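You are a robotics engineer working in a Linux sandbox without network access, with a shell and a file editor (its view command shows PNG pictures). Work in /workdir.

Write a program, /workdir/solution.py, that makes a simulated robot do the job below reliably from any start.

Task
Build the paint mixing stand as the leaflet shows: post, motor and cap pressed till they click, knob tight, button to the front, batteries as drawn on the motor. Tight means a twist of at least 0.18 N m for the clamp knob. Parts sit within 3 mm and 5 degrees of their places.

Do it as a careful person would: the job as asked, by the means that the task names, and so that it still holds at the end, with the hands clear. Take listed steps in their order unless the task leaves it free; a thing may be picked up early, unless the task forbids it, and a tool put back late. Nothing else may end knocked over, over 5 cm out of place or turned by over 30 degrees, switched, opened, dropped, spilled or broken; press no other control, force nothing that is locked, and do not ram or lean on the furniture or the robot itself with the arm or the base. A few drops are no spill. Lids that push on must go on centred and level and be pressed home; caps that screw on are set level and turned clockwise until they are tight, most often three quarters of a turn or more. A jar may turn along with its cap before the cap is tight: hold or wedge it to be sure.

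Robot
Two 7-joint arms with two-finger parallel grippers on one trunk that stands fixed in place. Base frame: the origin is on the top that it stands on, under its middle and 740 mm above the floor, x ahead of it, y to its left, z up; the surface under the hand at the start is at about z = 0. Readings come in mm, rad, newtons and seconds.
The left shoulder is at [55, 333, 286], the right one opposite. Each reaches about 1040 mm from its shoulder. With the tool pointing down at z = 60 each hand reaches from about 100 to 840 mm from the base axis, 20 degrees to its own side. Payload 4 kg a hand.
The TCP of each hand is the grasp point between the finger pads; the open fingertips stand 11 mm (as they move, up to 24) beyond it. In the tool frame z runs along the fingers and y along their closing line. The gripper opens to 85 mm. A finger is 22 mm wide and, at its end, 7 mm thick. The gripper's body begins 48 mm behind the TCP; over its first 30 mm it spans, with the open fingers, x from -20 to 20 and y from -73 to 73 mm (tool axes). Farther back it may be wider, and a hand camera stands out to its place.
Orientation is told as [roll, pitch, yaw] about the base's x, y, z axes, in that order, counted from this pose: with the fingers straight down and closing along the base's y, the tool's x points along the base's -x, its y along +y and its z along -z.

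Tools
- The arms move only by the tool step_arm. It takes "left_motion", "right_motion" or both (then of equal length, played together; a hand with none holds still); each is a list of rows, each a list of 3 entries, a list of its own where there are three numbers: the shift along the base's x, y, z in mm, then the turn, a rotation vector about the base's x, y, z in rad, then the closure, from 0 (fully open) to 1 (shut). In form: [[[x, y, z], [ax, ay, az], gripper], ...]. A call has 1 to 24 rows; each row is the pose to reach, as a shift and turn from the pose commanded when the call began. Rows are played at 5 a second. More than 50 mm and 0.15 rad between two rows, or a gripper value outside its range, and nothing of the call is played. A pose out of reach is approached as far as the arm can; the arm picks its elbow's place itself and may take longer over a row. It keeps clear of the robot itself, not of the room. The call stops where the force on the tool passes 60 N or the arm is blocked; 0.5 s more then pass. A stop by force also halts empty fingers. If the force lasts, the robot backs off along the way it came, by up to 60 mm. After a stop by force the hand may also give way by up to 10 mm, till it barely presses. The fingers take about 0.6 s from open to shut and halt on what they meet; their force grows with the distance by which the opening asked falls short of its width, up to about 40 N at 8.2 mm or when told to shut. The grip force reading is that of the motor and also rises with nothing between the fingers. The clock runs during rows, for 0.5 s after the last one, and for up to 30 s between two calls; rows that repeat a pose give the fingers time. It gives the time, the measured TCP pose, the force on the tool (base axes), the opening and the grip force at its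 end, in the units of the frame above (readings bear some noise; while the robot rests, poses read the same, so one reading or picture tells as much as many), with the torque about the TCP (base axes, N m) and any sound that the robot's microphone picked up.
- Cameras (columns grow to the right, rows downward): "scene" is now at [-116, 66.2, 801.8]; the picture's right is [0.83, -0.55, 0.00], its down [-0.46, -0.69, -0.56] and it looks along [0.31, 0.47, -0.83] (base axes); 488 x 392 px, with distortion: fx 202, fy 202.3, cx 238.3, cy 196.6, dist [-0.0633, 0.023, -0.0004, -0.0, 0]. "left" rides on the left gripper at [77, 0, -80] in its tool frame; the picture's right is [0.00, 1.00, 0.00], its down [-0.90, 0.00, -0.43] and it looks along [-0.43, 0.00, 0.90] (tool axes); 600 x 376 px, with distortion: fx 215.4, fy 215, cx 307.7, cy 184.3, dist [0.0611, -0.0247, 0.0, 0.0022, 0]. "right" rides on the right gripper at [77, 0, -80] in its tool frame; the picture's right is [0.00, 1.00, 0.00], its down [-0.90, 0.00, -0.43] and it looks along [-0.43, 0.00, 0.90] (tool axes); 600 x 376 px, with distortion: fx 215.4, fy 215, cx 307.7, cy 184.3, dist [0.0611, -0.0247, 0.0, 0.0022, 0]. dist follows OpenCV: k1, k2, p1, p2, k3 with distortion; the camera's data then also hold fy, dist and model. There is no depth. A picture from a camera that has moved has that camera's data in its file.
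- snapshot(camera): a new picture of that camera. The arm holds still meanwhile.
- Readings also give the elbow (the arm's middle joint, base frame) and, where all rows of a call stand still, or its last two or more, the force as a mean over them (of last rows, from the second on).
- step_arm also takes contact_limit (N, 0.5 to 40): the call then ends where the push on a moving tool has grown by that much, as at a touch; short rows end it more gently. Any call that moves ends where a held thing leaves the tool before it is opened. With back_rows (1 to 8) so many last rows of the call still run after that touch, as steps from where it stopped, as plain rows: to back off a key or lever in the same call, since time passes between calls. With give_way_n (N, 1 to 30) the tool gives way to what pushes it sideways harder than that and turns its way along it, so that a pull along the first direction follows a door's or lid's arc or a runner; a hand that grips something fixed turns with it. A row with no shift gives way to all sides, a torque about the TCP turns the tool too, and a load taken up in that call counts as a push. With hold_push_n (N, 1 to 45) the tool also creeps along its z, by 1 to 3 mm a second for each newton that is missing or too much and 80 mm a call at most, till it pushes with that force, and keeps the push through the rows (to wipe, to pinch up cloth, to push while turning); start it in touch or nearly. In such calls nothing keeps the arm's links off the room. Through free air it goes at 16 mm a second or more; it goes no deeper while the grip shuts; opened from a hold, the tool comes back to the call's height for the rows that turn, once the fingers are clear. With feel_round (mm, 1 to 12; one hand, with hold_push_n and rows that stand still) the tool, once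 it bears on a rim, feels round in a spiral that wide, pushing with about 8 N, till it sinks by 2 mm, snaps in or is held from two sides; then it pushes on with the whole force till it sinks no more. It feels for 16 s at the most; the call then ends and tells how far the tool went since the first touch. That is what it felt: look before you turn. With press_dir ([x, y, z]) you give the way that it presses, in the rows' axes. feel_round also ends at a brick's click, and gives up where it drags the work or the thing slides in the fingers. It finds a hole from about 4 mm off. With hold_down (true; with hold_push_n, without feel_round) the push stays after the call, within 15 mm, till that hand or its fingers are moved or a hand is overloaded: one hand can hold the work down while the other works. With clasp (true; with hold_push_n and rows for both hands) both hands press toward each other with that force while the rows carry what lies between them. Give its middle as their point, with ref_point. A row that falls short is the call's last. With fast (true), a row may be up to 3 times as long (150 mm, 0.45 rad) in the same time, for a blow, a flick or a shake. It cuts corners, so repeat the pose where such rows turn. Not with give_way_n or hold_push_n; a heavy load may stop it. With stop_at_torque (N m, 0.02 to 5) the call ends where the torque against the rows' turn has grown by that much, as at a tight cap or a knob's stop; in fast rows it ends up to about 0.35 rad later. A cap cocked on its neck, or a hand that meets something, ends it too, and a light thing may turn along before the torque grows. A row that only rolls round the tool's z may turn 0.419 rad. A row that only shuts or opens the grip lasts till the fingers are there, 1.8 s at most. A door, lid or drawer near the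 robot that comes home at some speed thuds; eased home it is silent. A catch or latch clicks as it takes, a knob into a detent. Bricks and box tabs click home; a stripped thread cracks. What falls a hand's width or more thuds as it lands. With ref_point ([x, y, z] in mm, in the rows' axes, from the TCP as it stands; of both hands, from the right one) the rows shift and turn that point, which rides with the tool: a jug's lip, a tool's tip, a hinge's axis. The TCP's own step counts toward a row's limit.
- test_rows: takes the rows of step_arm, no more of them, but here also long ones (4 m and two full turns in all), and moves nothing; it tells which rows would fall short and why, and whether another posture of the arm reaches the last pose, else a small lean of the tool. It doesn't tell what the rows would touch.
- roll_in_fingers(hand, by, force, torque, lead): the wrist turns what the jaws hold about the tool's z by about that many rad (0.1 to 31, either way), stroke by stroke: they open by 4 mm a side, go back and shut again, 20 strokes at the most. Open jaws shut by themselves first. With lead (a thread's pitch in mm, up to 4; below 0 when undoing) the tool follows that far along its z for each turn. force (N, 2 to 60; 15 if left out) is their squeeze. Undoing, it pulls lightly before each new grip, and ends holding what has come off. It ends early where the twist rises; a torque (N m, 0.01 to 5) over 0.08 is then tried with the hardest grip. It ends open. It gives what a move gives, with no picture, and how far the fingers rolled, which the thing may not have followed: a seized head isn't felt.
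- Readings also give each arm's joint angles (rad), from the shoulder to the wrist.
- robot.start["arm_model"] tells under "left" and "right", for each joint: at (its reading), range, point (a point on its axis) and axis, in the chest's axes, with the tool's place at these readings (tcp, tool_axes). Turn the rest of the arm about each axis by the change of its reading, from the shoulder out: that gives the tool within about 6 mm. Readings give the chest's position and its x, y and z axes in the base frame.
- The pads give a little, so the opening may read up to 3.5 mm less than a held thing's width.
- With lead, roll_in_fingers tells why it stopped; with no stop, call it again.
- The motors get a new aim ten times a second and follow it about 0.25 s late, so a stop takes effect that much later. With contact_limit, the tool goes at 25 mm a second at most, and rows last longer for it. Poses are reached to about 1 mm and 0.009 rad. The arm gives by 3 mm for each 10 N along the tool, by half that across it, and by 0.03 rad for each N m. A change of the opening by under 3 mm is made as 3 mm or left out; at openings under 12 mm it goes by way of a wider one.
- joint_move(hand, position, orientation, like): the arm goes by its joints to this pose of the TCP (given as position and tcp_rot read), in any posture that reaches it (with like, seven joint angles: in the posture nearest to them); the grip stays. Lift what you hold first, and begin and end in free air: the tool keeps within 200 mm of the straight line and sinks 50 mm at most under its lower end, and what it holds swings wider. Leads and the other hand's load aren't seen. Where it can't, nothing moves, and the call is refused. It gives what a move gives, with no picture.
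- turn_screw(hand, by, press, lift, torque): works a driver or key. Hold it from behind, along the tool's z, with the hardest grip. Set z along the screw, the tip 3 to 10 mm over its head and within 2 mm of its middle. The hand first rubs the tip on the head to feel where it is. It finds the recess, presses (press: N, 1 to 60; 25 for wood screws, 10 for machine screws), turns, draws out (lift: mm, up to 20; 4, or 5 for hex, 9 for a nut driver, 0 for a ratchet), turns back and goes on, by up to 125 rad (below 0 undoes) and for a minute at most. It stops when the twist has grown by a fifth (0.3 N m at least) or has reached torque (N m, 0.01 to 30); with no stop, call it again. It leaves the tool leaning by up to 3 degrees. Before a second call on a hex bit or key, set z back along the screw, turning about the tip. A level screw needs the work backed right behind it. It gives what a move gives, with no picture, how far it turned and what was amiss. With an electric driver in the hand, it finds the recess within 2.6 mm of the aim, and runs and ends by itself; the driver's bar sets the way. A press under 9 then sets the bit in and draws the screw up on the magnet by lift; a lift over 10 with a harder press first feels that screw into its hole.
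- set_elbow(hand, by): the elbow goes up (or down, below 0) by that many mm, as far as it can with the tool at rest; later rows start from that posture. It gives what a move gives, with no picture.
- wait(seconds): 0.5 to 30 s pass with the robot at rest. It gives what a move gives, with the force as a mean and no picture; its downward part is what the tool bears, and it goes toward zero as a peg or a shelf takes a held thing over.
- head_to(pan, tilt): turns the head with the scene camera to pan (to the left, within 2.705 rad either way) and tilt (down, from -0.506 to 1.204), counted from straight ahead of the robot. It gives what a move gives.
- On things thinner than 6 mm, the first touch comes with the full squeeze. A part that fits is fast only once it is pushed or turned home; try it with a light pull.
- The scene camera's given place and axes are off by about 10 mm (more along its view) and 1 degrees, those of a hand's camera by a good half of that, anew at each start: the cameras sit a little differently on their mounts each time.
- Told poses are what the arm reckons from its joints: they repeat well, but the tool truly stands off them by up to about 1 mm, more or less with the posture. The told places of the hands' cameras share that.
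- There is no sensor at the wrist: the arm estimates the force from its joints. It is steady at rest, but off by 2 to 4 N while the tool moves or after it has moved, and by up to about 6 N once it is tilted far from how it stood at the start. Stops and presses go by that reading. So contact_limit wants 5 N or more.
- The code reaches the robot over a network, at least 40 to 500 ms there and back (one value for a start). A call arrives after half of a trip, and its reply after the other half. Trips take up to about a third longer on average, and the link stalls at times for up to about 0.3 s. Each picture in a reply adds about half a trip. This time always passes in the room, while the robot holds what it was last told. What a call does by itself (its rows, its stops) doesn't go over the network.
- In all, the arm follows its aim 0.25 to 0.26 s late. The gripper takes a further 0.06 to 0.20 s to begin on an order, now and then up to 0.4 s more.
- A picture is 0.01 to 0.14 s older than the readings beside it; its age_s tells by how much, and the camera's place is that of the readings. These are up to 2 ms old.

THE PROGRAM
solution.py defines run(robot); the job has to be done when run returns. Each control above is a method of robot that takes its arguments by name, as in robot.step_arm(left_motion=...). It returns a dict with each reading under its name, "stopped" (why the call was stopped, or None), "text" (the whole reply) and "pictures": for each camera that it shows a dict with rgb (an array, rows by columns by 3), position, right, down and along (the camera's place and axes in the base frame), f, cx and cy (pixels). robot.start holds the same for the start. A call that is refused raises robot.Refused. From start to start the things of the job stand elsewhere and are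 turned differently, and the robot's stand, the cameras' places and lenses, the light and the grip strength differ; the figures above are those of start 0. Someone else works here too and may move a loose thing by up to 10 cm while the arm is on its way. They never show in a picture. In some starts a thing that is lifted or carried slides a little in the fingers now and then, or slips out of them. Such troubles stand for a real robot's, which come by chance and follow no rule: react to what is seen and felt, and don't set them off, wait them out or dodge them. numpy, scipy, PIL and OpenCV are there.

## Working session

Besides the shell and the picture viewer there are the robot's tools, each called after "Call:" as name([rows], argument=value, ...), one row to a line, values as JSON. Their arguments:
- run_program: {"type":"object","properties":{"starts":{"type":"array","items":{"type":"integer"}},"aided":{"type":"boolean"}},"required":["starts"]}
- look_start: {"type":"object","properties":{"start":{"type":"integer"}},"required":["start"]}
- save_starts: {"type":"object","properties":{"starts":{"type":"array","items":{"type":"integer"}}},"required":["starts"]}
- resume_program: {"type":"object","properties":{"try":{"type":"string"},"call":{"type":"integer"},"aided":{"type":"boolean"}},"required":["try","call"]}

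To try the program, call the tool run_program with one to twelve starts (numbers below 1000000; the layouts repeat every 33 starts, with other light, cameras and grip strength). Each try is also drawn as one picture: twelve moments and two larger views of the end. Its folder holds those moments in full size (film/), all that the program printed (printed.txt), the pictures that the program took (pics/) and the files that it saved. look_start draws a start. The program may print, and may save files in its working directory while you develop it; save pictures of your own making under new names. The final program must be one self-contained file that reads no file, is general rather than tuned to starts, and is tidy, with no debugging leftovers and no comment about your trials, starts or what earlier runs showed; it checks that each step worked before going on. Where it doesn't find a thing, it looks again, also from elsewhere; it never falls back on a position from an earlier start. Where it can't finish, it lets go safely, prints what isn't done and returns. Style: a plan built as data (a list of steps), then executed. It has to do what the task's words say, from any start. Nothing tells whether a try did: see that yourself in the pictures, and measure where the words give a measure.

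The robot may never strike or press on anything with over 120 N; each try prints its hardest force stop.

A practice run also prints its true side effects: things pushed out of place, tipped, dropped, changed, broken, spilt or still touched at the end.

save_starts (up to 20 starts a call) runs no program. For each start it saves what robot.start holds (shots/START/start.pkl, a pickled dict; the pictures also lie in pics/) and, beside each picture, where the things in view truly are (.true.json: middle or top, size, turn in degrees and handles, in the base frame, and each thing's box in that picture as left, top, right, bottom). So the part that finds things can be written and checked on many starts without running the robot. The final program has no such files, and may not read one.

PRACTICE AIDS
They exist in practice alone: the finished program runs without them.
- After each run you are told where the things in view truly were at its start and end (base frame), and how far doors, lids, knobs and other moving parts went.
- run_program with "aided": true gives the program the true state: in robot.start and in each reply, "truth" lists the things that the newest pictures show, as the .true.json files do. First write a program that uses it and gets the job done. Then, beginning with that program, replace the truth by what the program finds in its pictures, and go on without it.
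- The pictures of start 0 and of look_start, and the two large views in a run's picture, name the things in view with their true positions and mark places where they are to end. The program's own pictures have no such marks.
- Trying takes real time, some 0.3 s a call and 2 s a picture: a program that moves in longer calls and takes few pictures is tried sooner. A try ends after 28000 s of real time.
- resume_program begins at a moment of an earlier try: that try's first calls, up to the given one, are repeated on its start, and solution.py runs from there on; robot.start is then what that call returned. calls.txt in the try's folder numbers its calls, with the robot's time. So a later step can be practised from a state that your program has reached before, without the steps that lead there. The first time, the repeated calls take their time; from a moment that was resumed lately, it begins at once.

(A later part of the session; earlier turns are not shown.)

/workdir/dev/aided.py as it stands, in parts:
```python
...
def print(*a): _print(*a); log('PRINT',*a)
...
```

View /tmp/pol_all.png

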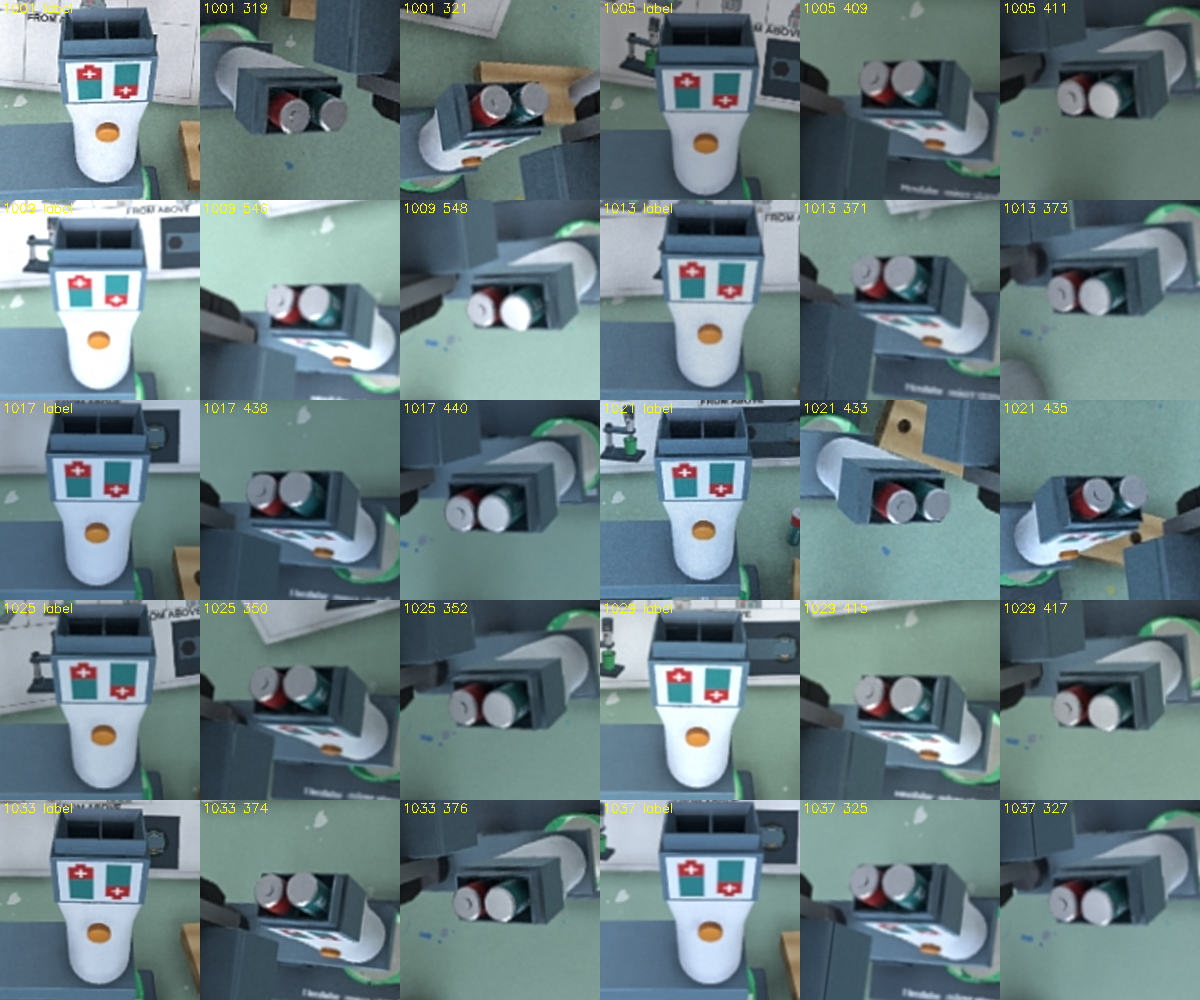

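Call:
run_program(starts=[2013,2014,2016,2018,2020,2022,2025,2029,2033,2037,2041,2045])

```text
start 2013: the program ran to its end; ended at 1156 s after 427 calls; force stops 0; side effects: none; picture: runs/028_start2013/film.png
truly, at the start (base frame, mm): green mixing beaker middle [149.0, 617.0, 39.0], turned 14.0 degrees; mixer arm middle [89.0, 434.0, 10.0], turned -165.0 degrees; long whisk middle [378.0, 159.0, 101.0], turned -86.0 degrees; red-tipped battery middle [157.0, 247.0, 25.0], turned -3.0 degrees; red-tipped battery middle [375.0, 211.0, 31.0], turned -86.0 degrees; square post middle [384.0, 611.0, 68.0], turned -93.0 degrees; clamp knob middle [358.0, 666.0, 10.0], turned -85.0 degrees; mixer motor middle [272.0, 593.0, 19.0], turned 44.0 degrees; battery cap middle [229.0, 142.0, 12.0], turned -164.0 degrees; orange spinner arm middle [335.0, 60.0, 13.0], turned 0.0 degrees; blue spinner arm middle [335.0, -5.0, 13.0], turned 0.0 degrees; whisk holder middle [375.0, 206.0, 74.0], turned -86.0 degrees; spinner leaflet middle [569.0, -140.0, 133.0], turned -90.0 degrees; canvas peg middle [185.0, 60.0, 15.0], turned -90.0 degrees; canvas peg middle [185.0, 5.0, 15.0], turned -90.0 degrees; spinner base middle [310.0, -140.0, 40.0], turned -90.0 degrees
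truly, at the end (base frame, mm): green mixing beaker middle [297.0, 385.0, 57.0], turned -51.0 degrees; mixer arm middle [295.0, 435.0, 138.0], turned -90.0 degrees; square post middle [295.0, 485.0, 86.0], turned -90.0 degrees; clamp knob middle [295.0, 485.0, 152.0], turned -99.0 degrees; mixer motor middle [293.0, 385.0, 194.0], turned -90.0 degrees; battery cap middle [294.0, 385.0, 249.0], turned -91.0 degrees; square canvas middle [345.0, -365.0, 43.0], turned -90.0 degrees; canvas rest middle [345.0, -365.0, 18.0], turned -90.0 degrees
beaker: a move was stopped: stopped in row 2 (left hand): the held thing left the tool; the commanded pose is now the measured one
The paint mixing stand is built.

start 2014: the program ran to its end; ended at 967 s after 352 calls; force stops 0; side effects: none; picture: runs/028_start2014/film.png
truly, at the start (base frame, mm): green mixing beaker middle [119.0, -166.0, 39.0], turned -75.0 degrees; mixer arm middle [168.0, 220.0, 10.0], turned 103.0 degrees; long whisk middle [369.0, -117.0, 101.0], turned -103.0 degrees; red-tipped battery middle [213.0, 9.0, 25.0], turned -68.0 degrees; red-tipped battery middle [381.0, -67.0, 31.0], turned -103.0 degrees; square post middle [389.0, 273.0, 68.0], turned -64.0 degrees; clamp knob middle [313.0, 354.0, 10.0], turned -98.0 degrees; mixer motor middle [287.0, 283.0, 19.0], turned -33.0 degrees; battery cap middle [233.0, -60.0, 12.0], turned 40.0 degrees; mixer leaflet middle [554.0, 115.0, 133.0], turned -94.0 degrees; mixer stand base middle [295.0, 124.0, 24.0], turned -90.0 degrees; whisk holder middle [379.0, -71.0, 74.0], turned -103.0 degrees; orange spinner arm middle [335.0, -240.0, 13.0], turned 0.0 degrees; blue spinner arm middle [335.0, -305.0, 13.0],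 turned 0.0 degrees; spinner leaflet middle [569.0, -440.0, 133.0], turned -90.0 degrees; canvas peg middle [185.0, -240.0, 15.0], turned -90.0 degrees
truly, at the end (base frame, mm): green mixing beaker middle [295.0, 85.0, 57.0], turned -35.0 degrees; mixer arm middle [295.0, 135.0, 138.0], turned -90.0 degrees; long whisk middle [294.0, 85.0, 101.0], turned -63.0 degrees; square post middle [295.0, 185.0, 86.0], turned -90.0 degrees; clamp knob middle [295.0, 185.0, 152.0], turned -121.0 degrees; mixer motor middle [294.0, 85.0, 194.0], turned -90.0 degrees; battery cap middle [295.0, 85.0, 249.0], turned 90.0 degrees; square canvas middle [345.0, -665.0, 43.0], turned -90.0 degrees; canvas rest middle [345.0, -665.0, 18.0], turned -90.0 degrees; slotted hub middle [200.0, -525.0, 15.0], turned -90.0 degrees; spinner base middle [310.0, -440.0, 40.0], turned -90.0 degrees; spinner leaflet middle [569.0, -440.0, 133.0], turned -90.0 degrees; thumb nut middle [185.0, -440.0, 7.0], turned -90.0 degrees
The paint mixing stand is built.

start 2016: the program ran to its end; ended at 967 s after 345 calls; force stops 0; side effects: none; picture: runs/028_start2016/film.png
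truly, at the start (base frame, mm): green mixing beaker middle [245.0, -24.0, 39.0], turned -10.0 degrees; mixer arm middle [136.0, 48.0, 10.0], turned 73.0 degrees; long whisk middle [347.0, -132.0, 101.0], turned -89.0 degrees; red-tipped battery middle [153.0, 284.0, 25.0], turned -4.0 degrees; red-tipped battery middle [346.0, -80.0, 31.0], turned -89.0 degrees; square post middle [452.0, 366.0, 68.0], turned -90.0 degrees; clamp knob middle [205.0, 339.0, 10.0], turned -105.0 degrees; mixer motor middle [299.0, 283.0, 19.0], turned -148.0 degrees; battery cap middle [159.0, -132.0, 12.0], turned -20.0 degrees; whisk holder middle [346.0, -85.0, 74.0], turned -89.0 degrees; mixer leaflet middle [531.0, 90.0, 133.0], turned -79.0 degrees; orange spinner arm middle [335.0, -240.0, 13.0], turned 0.0 degrees; blue spinner arm middle [335.0, -305.0, 13.0], turned 0.0 degrees; mixer stand base middle [295.0, 124.0, 24.0], turned -90.0 degrees; spinner leaflet middle [569.0, -440.0, 133.0], turned -90.0 degrees; canvas peg middle [185.0, -240.0, 15.0], turned -90.0 degrees
truly, at the end (base frame, mm): green mixing beaker middle [295.0, 85.0, 57.0], turned 6.0 degrees; mixer arm middle [295.0, 135.0, 138.0], turned -90.0 degrees; long whisk middle [295.0, 86.0, 101.0], turned -100.0 degrees; square post middle [295.0, 185.0, 86.0], turned -90.0 degrees; clamp knob middle [295.0, 185.0, 152.0], turned -123.0 degrees; mixer motor middle [294.0, 85.0, 194.0], turned -90.0 degrees; battery cap middle [295.0, 85.0, 249.0], turned -90.0 degrees; square canvas middle [345.0, -665.0, 43.0], turned -90.0 degrees; canvas rest middle [345.0, -665.0, 18.0], turned -90.0 degrees; slotted hub middle [200.0, -525.0, 15.0], turned -90.0 degrees; spinner base middle [310.0, -440.0,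 40.0], turned -90.0 degrees; spinner leaflet middle [569.0, -440.0, 133.0], turned -90.0 degrees; thumb nut middle [185.0, -440.0, 7.0], turned -90.0 degrees
The paint mixing stand is built.

start 2018: the program ran to its end; ended at 907 s after 372 calls; force stops 0; side effects: none; picture: runs/028_start2018/film.png
truly, at the start (base frame, mm): green mixing beaker middle [181.0, 312.0, 39.0], turned 70.0 degrees; mixer arm middle [116.0, 620.0, 10.0], turned 150.0 degrees; long whisk middle [421.0, 194.0, 101.0], turned -82.0 degrees; red-tipped battery middle [85.0, 435.0, 25.0], turned -14.0 degrees; red-tipped battery middle [414.0, 246.0, 31.0], turned -82.0 degrees; square post middle [236.0, 661.0, 68.0], turned -106.0 degrees; clamp knob middle [323.0, 656.0, 10.0], turned 143.0 degrees; mixer motor middle [163.0, 478.0, 51.0], turned -118.0 degrees; battery cap middle [234.0, 215.0, 12.0], turned -122.0 degrees; orange spinner arm middle [335.0, 60.0, 13.0], turned 0.0 degrees; blue spinner arm middle [335.0, -5.0, 13.0], turned 0.0 degrees; spinner leaflet middle [569.0, -140.0, 133.0], turned -90.0 degrees; whisk holder middle [414.0, 241.0, 74.0], turned -82.0 degrees; canvas peg middle [185.0, 60.0, 15.0], turned -90.0 degrees; canvas peg middle [185.0, 5.0, 15.0], turned -90.0 degrees; spinner base middle [310.0, -140.0, 40.0], turned -90.0 degrees
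truly, at the end (base frame, mm): green mixing beaker middle [298.0, 385.0, 57.0], turned 45.0 degrees; mixer arm middle [296.0, 436.0, 138.0], turned -89.0 degrees; square post middle [295.0, 486.0, 86.0], turned -89.0 degrees; clamp knob middle [295.0, 486.0, 152.0], turned 107.0 degrees; mixer motor middle [296.0, 387.0, 194.0], turned -89.0 degrees; battery cap middle [297.0, 387.0, 249.0], turned -89.0 degrees; square canvas middle [345.0, -365.0, 43.0], turned -90.0 degrees; canvas rest middle [345.0, -365.0, 18.0], turned -90.0 degrees
The paint mixing stand is built.

start 2020: the program ran to its end; ended at 1144 s after 409 calls; force stops 0; side effects: none; picture: runs/028_start2020/film.png
truly, at the start (base frame, mm): green mixing beaker middle [121.0, -37.0, 39.0], turned -116.0 degrees; mixer arm middle [121.0, 132.0, 10.0], turned -146.0 degrees; long whisk middle [343.0, -147.0, 101.0], turned -110.0 degrees; red-tipped battery middle [426.0, 133.0, 25.0], turned -121.0 degrees; red-tipped battery middle [361.0, -98.0, 31.0], turned -110.0 degrees; square post middle [413.0, 379.0, 13.0], turned 115.0 degrees; clamp knob middle [309.0, 384.0, 10.0], turned -96.0 degrees; mixer motor middle [265.0, 281.0, 19.0], turned -109.0 degrees; battery cap middle [199.0, -142.0, 12.0], turned 138.0 degrees; mixer leaflet middle [569.0, 120.0, 133.0], turned -90.0 degrees; whisk holder middle [359.0, -103.0, 74.0], turned -110.0 degrees; mixer stand base middle [295.0, 124.0, 24.0], turned -90.0 degrees; orange spinner arm middle [335.0, -240.0, 13.0], turned 0.0 degrees; blue spinner arm middle [335.0, -305.0, 13.0], turned 0.0 degrees; canvas peg middle [185.0, -240.0, 15.0], turned -90.0 degrees
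truly, at the end (base frame, mm): green mixing beaker middle [296.0, 85.0, 57.0], turned -81.0 degrees; mixer arm middle [295.0, 135.0, 138.0], turned -90.0 degrees; long whisk middle [295.0, 85.0, 101.0], turned -94.0 degrees; square post middle [295.0, 185.0, 86.0], turned -90.0 degrees; clamp knob middle [295.0, 185.0, 152.0], turned -145.0 degrees; mixer motor middle [294.0, 85.0, 194.0], turned -90.0 degrees; battery cap middle [295.0, 85.0, 249.0], turned 90.0 degrees; square canvas middle [345.0, -665.0, 43.0], turned -90.0 degrees; canvas rest middle [345.0, -665.0, 18.0], turned -90.0 degrees; slotted hub middle [200.0, -525.0, 15.0], turned -90.0 degrees; spinner base middle [310.0, -440.0, 40.0], turned -90.0 degrees; spinner leaflet middle [569.0, -440.0, 133.0], turned -90.0 degrees; thumb nut middle [185.0, -440.0, 7.0], turned -90.0 degrees
motor: a move was stopped: stopped in row 4 (right hand): the held thing left the tool; the commanded pose is now the measured one
motor: the motor is not where it was
The paint mixing stand is built.

start 2022: the program ran to its end; ended at 989 s after 348 calls; force stops 0; side effects: none; picture: runs/028_start2022/film.png
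truly, at the start (base frame, mm): green mixing beaker middle [398.0, 14.0, 39.0], turned 6.0 degrees; mixer arm middle [56.0, 198.0, 10.0], turned -76.0 degrees; long whisk middle [336.0, -158.0, 101.0], turned -111.0 degrees; red-tipped battery middle [188.0, -2.0, 25.0], turned -127.0 degrees; red-tipped battery middle [354.0, -109.0, 31.0], turned -111.0 degrees; square post middle [406.0, 255.0, 14.0], turned -105.0 degrees; clamp knob middle [157.0, 311.0, 10.0], turned -129.0 degrees; mixer motor middle [246.0, 276.0, 19.0], turned 146.0 degrees; battery cap middle [207.0, -144.0, 12.0], turned -68.0 degrees; mixer leaflet middle [569.0, 120.0, 133.0], turned -90.0 degrees; whisk holder middle [353.0, -114.0, 74.0], turned -111.0 degrees; orange spinner arm middle [335.0, -240.0, 13.0], turned 0.0 degrees; blue spinner arm middle [335.0, -305.0, 13.0], turned 0.0 degrees; mixer stand base middle [295.0, 124.0, 24.0], turned -90.0 degrees; spinner leaflet middle [569.0, -440.0, 133.0], turned -90.0 degrees; canvas peg middle [185.0, -240.0, 15.0], turned -90.0 degrees
truly, at the end (base frame, mm): green mixing beaker middle [296.0, 85.0, 57.0], turned 23.0 degrees; mixer arm middle [295.0, 135.0, 138.0], turned -90.0 degrees; long whisk middle [295.0, 86.0, 101.0], turned -77.0 degrees; square post middle [295.0, 185.0, 86.0], turned -90.0 degrees; clamp knob middle [295.0, 185.0, 152.0], turned -82.0 degrees; mixer motor middle [294.0, 85.0, 194.0], turned -91.0 degrees; battery cap middle [295.0, 85.0, 249.0], turned -91.0 degrees; square canvas middle [345.0, -665.0, 43.0], turned -90.0 degrees; canvas rest middle [345.0, -665.0, 18.0], turned -90.0 degrees; slotted hub middle [200.0, -525.0, 15.0], turned -90.0 degrees; spinner base middle [310.0, -440.0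, 40.0], turned -90.0 degrees; spinner leaflet middle [569.0, -440.0, 133.0], turned -90.0 degrees; thumb nut middle [185.0, -440.0, 7.0], turned -90.0 degrees
The paint mixing stand is built.

start 2025: the program ran to its end; ended at 1116 s after 406 calls; force stops 0; side effects: none; picture: runs/028_start2025/film.png
truly, at the start (base frame, mm): green mixing beaker middle [369.0, -16.0, 39.0], turned 163.0 degrees; mixer arm middle [21.0, 184.0, 10.0], turned -139.0 degrees; long whisk middle [285.0, -67.0, 101.0], turned -90.0 degrees; red-tipped battery middle [285.0, -15.0, 31.0], turned -90.0 degrees; square post middle [339.0, 381.0, 14.0], turned 20.0 degrees; clamp knob middle [144.0, 352.0, 10.0], turned -113.0 degrees; mixer motor middle [134.0, 235.0, 51.0], turned -61.0 degrees; battery cap middle [178.0, -86.0, 12.0], turned -179.0 degrees; whisk holder middle [285.0, -20.0, 74.0], turned -90.0 degrees; mixer leaflet middle [532.0, 145.0, 133.0], turned -90.0 degrees; orange spinner arm middle [285.0, -190.0, 13.0], turned 0.0 degrees; blue spinner arm middle [285.0, -255.0, 13.0], turned 0.0 degrees; mixer stand base middle [245.0, 174.0, 24.0], turned -90.0 degrees; canvas peg middle [135.0, -190.0, 15.0], turned -90.0 degrees
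truly, at the end (base frame, mm): green mixing beaker middle [246.0, 135.0, 57.0], turned -176.0 degrees; mixer arm middle [245.0, 185.0, 138.0], turned -91.0 degrees; long whisk middle [244.0, 136.0, 101.0], turned -76.0 degrees; square post middle [245.0, 235.0, 86.0], turned -90.0 degrees; clamp knob middle [245.0, 235.0, 152.0], turned -71.0 degrees; mixer motor middle [243.0, 135.0, 194.0], turned -91.0 degrees; battery cap middle [244.0, 135.0, 249.0], turned -91.0 degrees; square canvas middle [295.0, -615.0, 43.0], turned -90.0 degrees; canvas rest middle [295.0, -615.0, 18.0], turned -90.0 degrees; spinner leaflet middle [519.0, -390.0, 133.0], turned -90.0 degrees; slotted hub middle [150.0, -475.0, 15.0], turned -90.0 degrees; spinner base middle [260.0, -390.0, 40.0], turned -90.0 degrees
post: a move was stopped: stopped in row 3 (left hand): the held thing left the tool; the commanded pose is now the measured one
knob: the knob has been moved
The paint mixing stand is built.

start 2029: the program ran to its end; ended at 1151 s after 476 calls; force stops 0; side effects: none; picture: runs/028_start2029/film.png
truly, at the start (base frame, mm): green mixing beaker middle [109.0, -175.0, 39.0], turned -30.0 degrees; mixer arm middle [95.0, 194.0, 10.0], turned 164.0 degrees; long whisk middle [321.0, -107.0, 101.0], turned -95.0 degrees; red-tipped battery middle [169.0, 116.0, 25.0], turned 81.0 degrees; red-tipped battery middle [325.0, -55.0, 31.0], turned -95.0 degrees; square post middle [357.0, 383.0, 13.0], turned 78.0 degrees; clamp knob middle [192.0, 371.0, 10.0], turned -77.0 degrees; mixer motor middle [251.0, 291.0, 19.0], turned -151.0 degrees; battery cap middle [156.0, -26.0, 12.0], turned -36.0 degrees; mixer leaflet middle [494.0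, 66.0, 133.0], turned -93.0 degrees; whisk holder middle [325.0, -60.0, 74.0], turned -95.0 degrees; orange spinner arm middle [335.0, -240.0, 13.0], turned 0.0 degrees; blue spinner arm middle [335.0, -305.0, 13.0], turned 0.0 degrees; mixer stand base middle [295.0, 125.0, 24.0], turned -90.0 degrees; spinner leaflet middle [569.0, -440.0, 133.0], turned -90.0 degrees; canvas peg middle [185.0, -240.0, 15.0], turned -90.0 degrees
truly, at the end (base frame, mm): green mixing beaker middle [295.0, 85.0, 57.0], turned 14.0 degrees; mixer arm middle [295.0, 135.0, 138.0], turned -91.0 degrees; long whisk middle [294.0, 86.0, 101.0], turned -96.0 degrees; square post middle [295.0, 185.0, 86.0], turned 180.0 degrees; clamp knob middle [295.0, 185.0, 152.0], turned -79.0 degrees; mixer motor middle [293.0, 85.0, 194.0], turned -91.0 degrees; battery cap middle [294.0, 85.0, 249.0], turned -91.0 degrees; square canvas middle [345.0, -665.0, 43.0], turned -90.0 degrees; canvas rest middle [345.0, -665.0, 18.0], turned -90.0 degrees; slotted hub middle [200.0, -525.0, 15.0], turned -90.0 degrees; spinner base middle [310.0, -440.0, 40.0], turned -90.0 degrees; spinner leaflet middle [569.0, -440.0, 133.0], turned -90.0 degrees; thumb nut middle [185.0, -440.0, 7.0], turned -90.0 degrees
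post: a move was stopped: stopped in row 4 (right hand): the held thing left the tool; the commanded pose is now the measured one
arm: a move was stopped: stopped in row 5 (right hand): the held thing left the tool; the commanded pose is now the measured one
The paint mixing stand is built.

start 2033: the program ran to its end; ended at 790 s after 318 calls; force stops 0; side effects: none; picture: runs/028_start2033/film.png
truly, at the start (base frame, mm): green mixing beaker middle [402.0, 406.0, 39.0], turned -90.0 degrees; mixer arm middle [76.0, 497.0, 10.0], turned -17.0 degrees; long whisk middle [318.0, 37.0, 101.0], turned -109.0 degrees; red-tipped battery middle [184.0, 300.0, 25.0], turned 31.0 degrees; red-tipped battery middle [335.0, 86.0, 31.0], turned -109.0 degrees; square post middle [456.0, 526.0, 68.0], turned -71.0 degrees; clamp knob middle [388.0, 575.0, 10.0], turned -98.0 degrees; mixer motor middle [196.0, 463.0, 51.0], turned -91.0 degrees; battery cap middle [115.0, 88.0, 12.0], turned 130.0 degrees; whisk holder middle [333.0, 81.0, 74.0], turned -109.0 degrees; orange spinner arm middle [335.0, -40.0, 13.0], turned 0.0 degrees; blue spinner arm middle [335.0, -105.0, 13.0], turned 0.0 degrees; canvas peg middle [185.0, -40.0, 15.0], turned -90.0 degrees; canvas peg middle [185.0, -95.0, 15.0], turned -90.0 degrees; mixer leaflet middle [567.0, 268.0, 133.0], turned -85.0 degrees; thrust ring middle [195.0, -155.0, 6.0], turned -90.0 degrees
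truly, at the end (base frame, mm): green mixing beaker middle [297.0, 285.0, 57.0], turned -127.0 degrees; mixer arm middle [294.0, 335.0, 138.0], turned -91.0 degrees; square post middle [295.0, 385.0, 86.0], turned -90.0 degrees; clamp knob middle [295.0, 385.0, 152.0], turned -135.0 degrees; mixer motor middle [292.0, 285.0, 194.0], turned -91.0 degrees; battery cap middle [293.0, 285.0, 249.0], turned -91.0 degrees; square canvas middle [345.0, -465.0, 43.0], turned -90.0 degrees; canvas rest middle [345.0, -465.0, 18.0], turned -90.0 degrees
The paint mixing stand is built.

start 2037: the program ran to its end; ended at 882 s after 349 calls; force stops 0; side effects: none; picture: runs/028_start2037/film.png
truly, at the start (base frame, mm): green mixing beaker middle [158.0, -35.0, 39.0], turned -139.0 degrees; mixer arm middle [218.0, 314.0, 10.0], turned -61.0 degrees; long whisk middle [373.0, -114.0, 101.0], turned -94.0 degrees; red-tipped battery middle [384.0, 198.0, 25.0], turned -80.0 degrees; red-tipped battery middle [376.0, -62.0, 31.0], turned -94.0 degrees; square post middle [432.0, 385.0, 14.0], turned -40.0 degrees; clamp knob middle [326.0, 375.0, 10.0], turned 172.0 degrees; mixer motor middle [337.0, 274.0, 19.0], turned 24.0 degrees; battery cap middle [303.0, -76.0, 12.0], turned 87.0 degrees; whisk holder middle [376.0, -67.0, 74.0], turned -94.0 degrees; orange spinner arm middle [335.0, -240.0, 13.0], turned 0.0 degrees; mixer leaflet middle [545.0, 92.0, 133.0], turned -91.0 degrees; blue spinner arm middle [335.0, -305.0, 13.0], turned 0.0 degrees; spinner leaflet middle [569.0, -440.0, 133.0], turned -90.0 degrees; canvas peg middle [185.0, -240.0, 15.0], turned -90.0 degrees; mixer stand base middle [295.0, 124.0, 24.0], turned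 -90.0 degrees
truly, at the end (base frame, mm): green mixing beaker middle [296.0, 86.0, 57.0], turned -118.0 degrees; mixer arm middle [295.0, 135.0, 138.0], turned -90.0 degrees; long whisk middle [295.0, 85.0, 101.0], turned -72.0 degrees; square post middle [295.0, 185.0, 86.0], turned -90.0 degrees; clamp knob middle [295.0, 185.0, 152.0], turned 128.0 degrees; mixer motor middle [294.0, 85.0, 194.0], turned -91.0 degrees; battery cap middle [295.0, 85.0, 249.0], turned 89.0 degrees; square canvas middle [345.0, -665.0, 43.0], turned -90.0 degrees; canvas rest middle [345.0, -665.0, 18.0], turned -90.0 degrees; slotted hub middle [200.0, -525.0, 15.0], turned -90.0 degrees; spinner base middle [310.0, -440.0, 40.0], turned -90.0 degrees; spinner leaflet middle [569.0, -440.0, 133.0], turned -90.0 degrees; thumb nut middle [185.0, -440.0, 7.0], turned -90.0 degrees
The paint mixing stand is built.

start 2041: the program ran to its end; ended at 1026 s after 354 calls; force stops 0; side effects: none; picture: runs/028_start2041/film.png
truly, at the start (base frame, mm): green mixing beaker middle [132.0, 43.0, 39.0], turned 169.0 degrees; mixer arm middle [437.0, 268.0, 10.0], turned 91.0 degrees; long whisk middle [417.0, -103.0, 101.0], turned -64.0 degrees; red-tipped battery middle [62.0, 120.0, 25.0], turned 76.0 degrees; red-tipped battery middle [394.0, -56.0, 31.0], turned -64.0 degrees; square post middle [375.0, 328.0, 68.0], turned -94.0 degrees; clamp knob middle [198.0, 258.0, 10.0], turned -69.0 degrees; mixer motor middle [284.0, 296.0, 19.0], turned -126.0 degrees; battery cap middle [141.0, -98.0, 12.0], turned -93.0 degrees; whisk holder middle [396.0, -61.0, 74.0], turned -64.0 degrees; orange spinner arm middle [335.0, -240.0, 13.0], turned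 0.0 degrees; blue spinner arm middle [335.0, -305.0, 13.0], turned 0.0 degrees; mixer stand base middle [295.0, 124.0, 24.0], turned -90.0 degrees; spinner leaflet middle [569.0, -440.0, 133.0], turned -90.0 degrees; mixer leaflet middle [569.0, 120.0, 133.0], turned -90.0 degrees; canvas peg middle [185.0, -240.0, 15.0], turned -90.0 degrees
truly, at the end (base frame, mm): green mixing beaker middle [296.0, 85.0, 57.0], turned 150.0 degrees; mixer arm middle [294.0, 135.0, 138.0], turned -91.0 degrees; long whisk middle [294.0, 86.0, 101.0], turned -35.0 degrees; square post middle [295.0, 185.0, 86.0], turned -90.0 degrees; clamp knob middle [295.0, 185.0, 152.0], turned -86.0 degrees; mixer motor middle [293.0, 85.0, 194.0], turned -91.0 degrees; battery cap middle [294.0, 85.0, 249.0], turned -91.0 degrees; square canvas middle [345.0, -665.0, 43.0], turned -90.0 degrees; canvas rest middle [345.0, -665.0, 18.0], turned -90.0 degrees; slotted hub middle [200.0, -525.0, 15.0], turned -90.0 degrees; spinner base middle [310.0, -440.0, 40.0], turned -90.0 degrees; spinner leaflet middle [569.0, -440.0, 133.0], turned -90.0 degrees; thumb nut middle [185.0, -440.0, 7.0], turned -90.0 degrees
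The paint mixing stand is built.

start 2045: the program ran to its end; ended at 1156 s after 412 calls; force stops 0; side effects: none; picture: runs/028_start2045/film.png
truly, at the start (base frame, mm): green mixing beaker middle [51.0, 188.0, 39.0], turned -27.0 degrees; mixer arm middle [140.0, 458.0, 10.0], turned 47.0 degrees; long whisk middle [275.0, 81.0, 101.0], turned -93.0 degrees; red-tipped battery middle [186.0, 262.0, 25.0], turned 8.0 degrees; red-tipped battery middle [278.0, 133.0, 31.0], turned -93.0 degrees; square post middle [401.0, 484.0, 68.0], turned -90.0 degrees; clamp knob middle [329.0, 536.0, 10.0], turned 15.0 degrees; mixer motor middle [267.0, 479.0, 19.0], turned 164.0 degrees; battery cap middle [119.0, 66.0, 12.0], turned 173.0 degrees; mixer leaflet middle [576.0, 379.0, 133.0], turned -89.0 degrees; orange spinner arm middle [335.0, -40.0, 13.0], turned 0.0 degrees; blue spinner arm middle [335.0, -105.0, 13.0], turned 0.0 degrees; whisk holder middle [277.0, 128.0, 74.0], turned -93.0 degrees; canvas peg middle [185.0, -40.0, 15.0], turned -90.0 degrees; canvas peg middle [185.0, -95.0, 15.0], turned -90.0 degrees; mixer stand base middle [295.0, 324.0, 24.0], turned -90.0 degrees
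truly, at the end (base frame, mm): green mixing beaker middle [295.0, 286.0, 57.0], turned -75.0 degrees; mixer arm middle [294.0, 335.0, 138.0], turned -91.0 degrees; square post middle [295.0, 385.0, 86.0], turned -90.0 degrees; clamp knob middle [295.0, 385.0, 152.0], turned -28.0 degrees; mixer motor middle [293.0, 285.0, 194.0], turned -91.0 degrees; battery cap middle [294.0, 285.0, 249.0], turned -91.0 degrees; square canvas middle [345.0, -465.0, 43.0], turned -90.0 degrees; canvas rest middle [345.0, -465.0, 18.0], turned -90.0 degrees
motor: the motor is not held as it should be
motor: the motor has slipped out
The paint mixing stand is built.
```

```bash
cd /workdir && python3 dev/pol2.py 028 && python3 - <<'EOF'
import numpy as np
# start: post xy, stand's turn, beaker xy, cap xy (from the end lists of the run)
E = {2013:((295,485),-90,(297,385),(294,385)),2014:((295,185),-90,(295,85),(295,85)),2016:((295,185),-90,(295,85),(295,85)),
2018:((295,486),-89,(298,385),(297,387)),2020:((295,185),-90,(296,85),(295,85)),2022:((295,185),-90,(296,85),(295,85)),
2025:((245,235),-90,(246,135),(244,135)),2029:((295,185),-90,(295,85),(294,85)),2033:((295,385),-90,(297,285),(293,285)),
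2037:((295,185),-90,(296,86),(295,85)),2041:((295,185),-90,(296,85),(294,85)),2045:((295,385),-90,(295,286),(294,285))}
for s,(p,a,b,c) in E.items():
    seat=np.array(p)+100*np.array([np.cos(np.radians(a)),np.sin(np.radians(a))])
    print(s,'beaker %.1f  cap %.1f mm off'%(np.linalg.norm(b-seat),np.linalg.norm(c-seat)))
EOF
for d in runs/027_start* runs/028_start*; do echo "$d: $(grep -v 'is built' $d/printed.txt | cut -c1-90 | tr '\n' '|')"; done; md5sum solution.py runs/028_start2013/solution.py runs/027_start1001/solution.py; grep -n -i -E "truth|open\(|pickle|imwrite|debug|start [0-9]" solution.py
```

```text
2013 beaker 2.0  cap 1.0 mm off
2014 beaker 0.0  cap 0.0 mm off
2016 beaker 0.0  cap 0.0 mm off
2018 beaker 1.6  cap 1.0 mm off
2020 beaker 1.0  cap 0.0 mm off
2022 beaker 1.0  cap 0.0 mm off
2025 beaker 1.0  cap 1.0 mm off
2029 beaker 0.0  cap 1.0 mm off
2033 beaker 2.0  cap 2.0 mm off
2037 beaker 1.4  cap 0.0 mm off
2041 beaker 1.0  cap 1.0 mm off
2045 beaker 1.0  cap 1.0 mm off
runs/027_start1001: 
runs/027_start1005: arm: the arm has been moved|
runs/027_start1009: arm: a move was stopped: stopped in row 4 (right hand): the held thing left the tool; the |motor: the motor is not held as it should be|motor: the motor has slipped out|right battery: a move was stopped: stopped in row 3 (right hand): the held thing left the |
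runs/027_start1013: 
runs/027_start1017: 
runs/027_start1021: post: a move was stopped: stopped in row 4 (left hand): the held thing left the tool; the |
runs/027_start1025: 
runs/027_start1029: 
runs/027_start1033: 
runs/027_start1037: 
runs/028_start2013: beaker: a move was stopped: stopped in row 2 (left hand): the held thing left the tool; th|
runs/028_start2014: 
runs/028_start2016: 
runs/028_start2018: 
runs/028_start2020: motor: a move was stopped: stopped in row 4 (right hand): the held thing left the tool; th|motor: the motor is not where it was|
runs/028_start2022: 
runs/028_start2025: post: a move was stopped: stopped in row 3 (left hand): the held thing left the tool; the |knob: the knob has been moved|
runs/028_start2029: post: a move was stopped: stopped in row 4 (right hand): the held thing left the tool; the|arm: a move was stopped: stopped in row 5 (right hand): the held thing left the tool; the |
runs/028_start2033: 
runs/028_start2037: 
runs/028_start2041: 
runs/028_start2045: motor: the motor is not held as it should be|motor: the motor has slipped out|
df4f247f7aeab32edaa8ccaa11c8589d  solution.py
df4f247f7aeab32edaa8ccaa11c8589d  runs/028_start2013/solution.py
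df4f247f7aeab32edaa8ccaa11c8589d  runs/027_start1001/solution.py
```

View /tmp/pol_all.png

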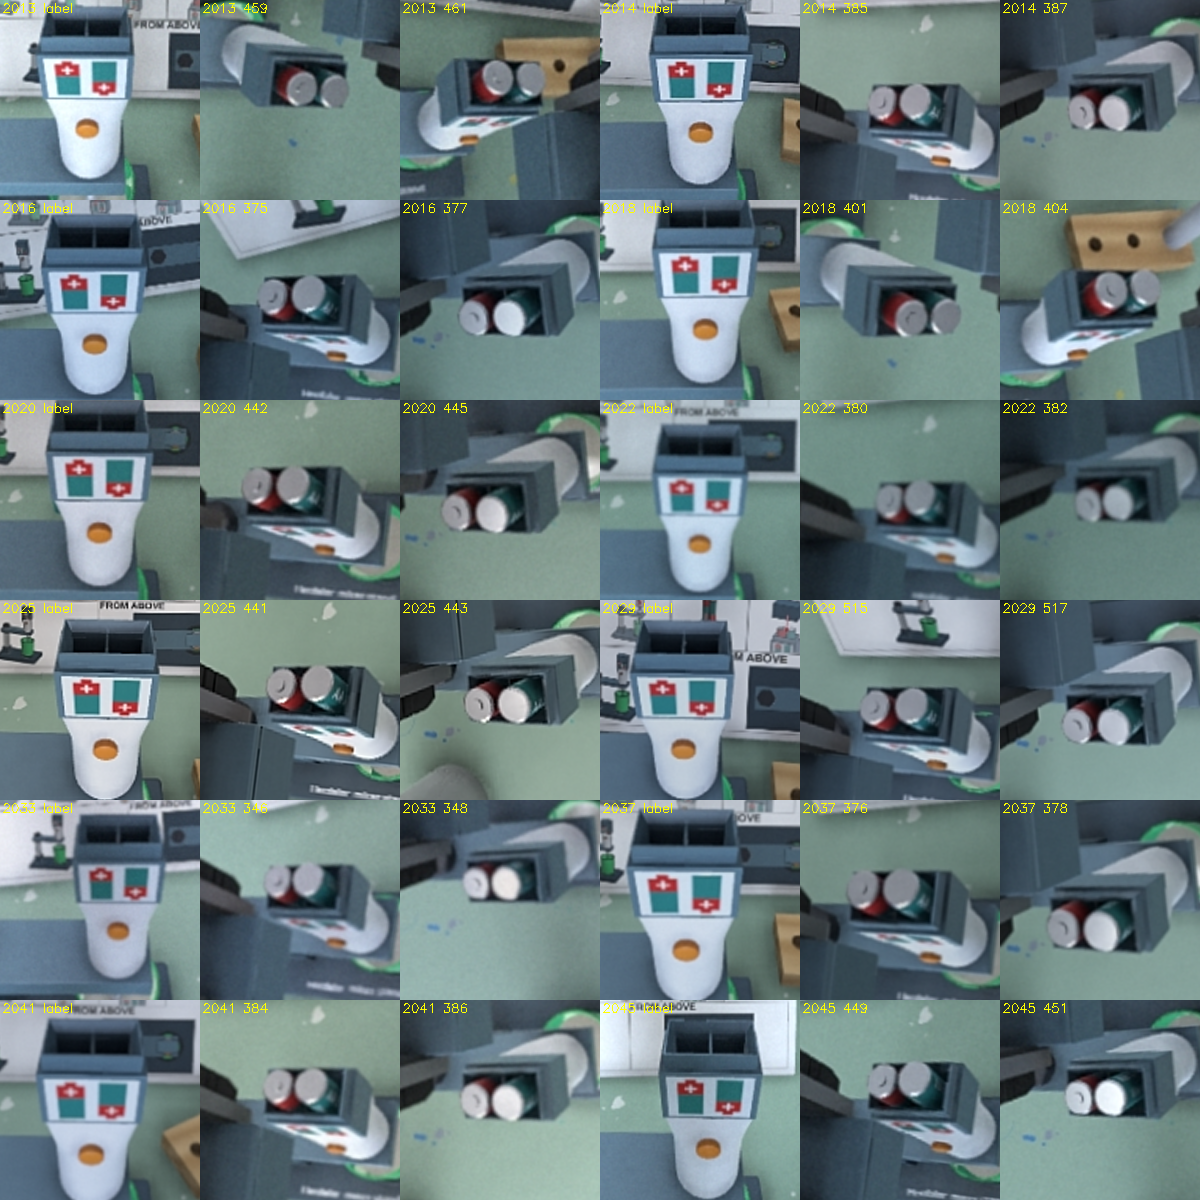

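View /workdir/runs/028_start2013/film.png

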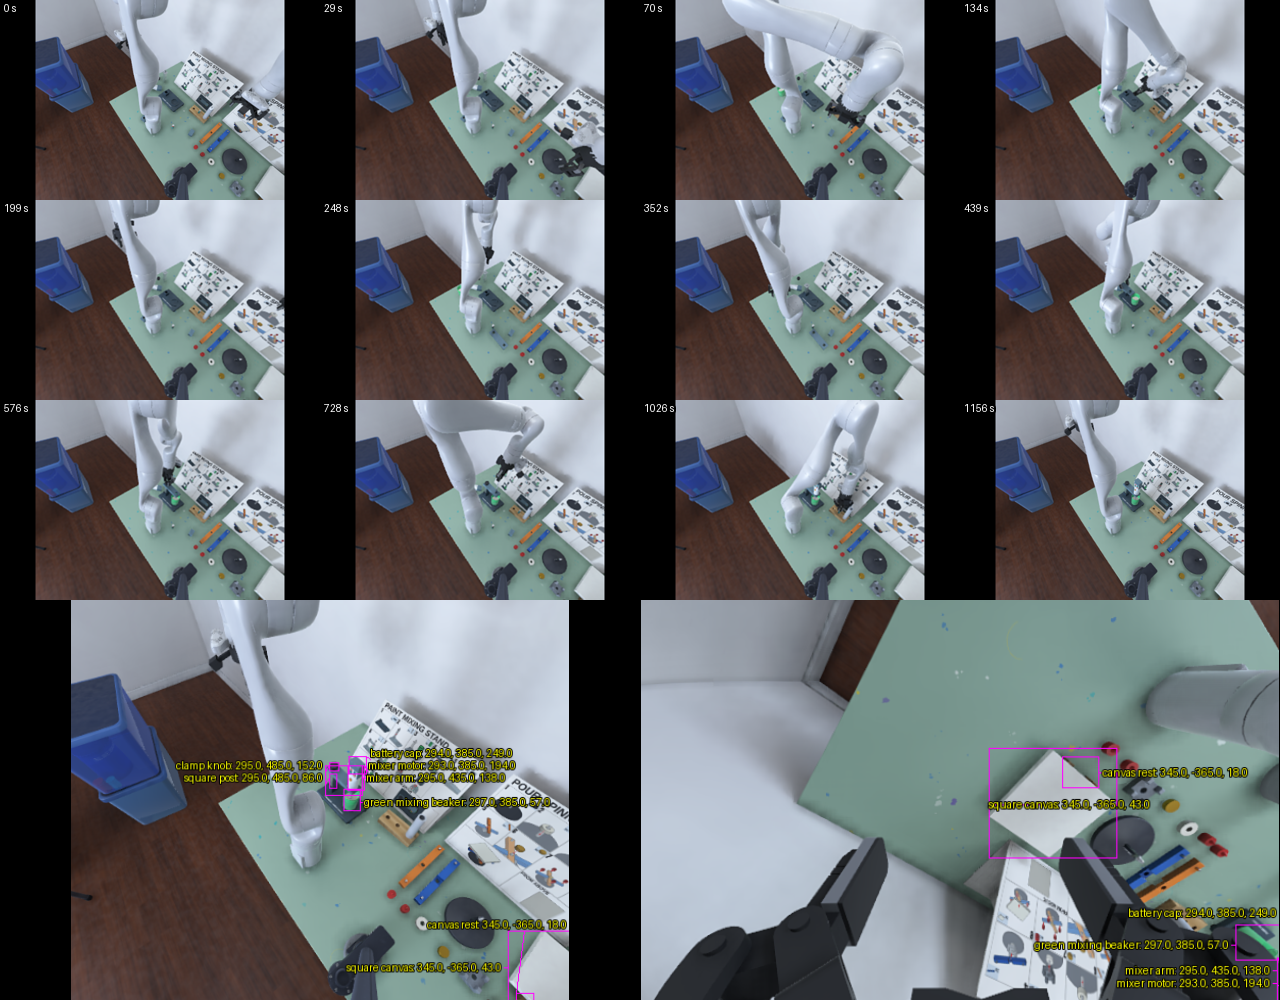

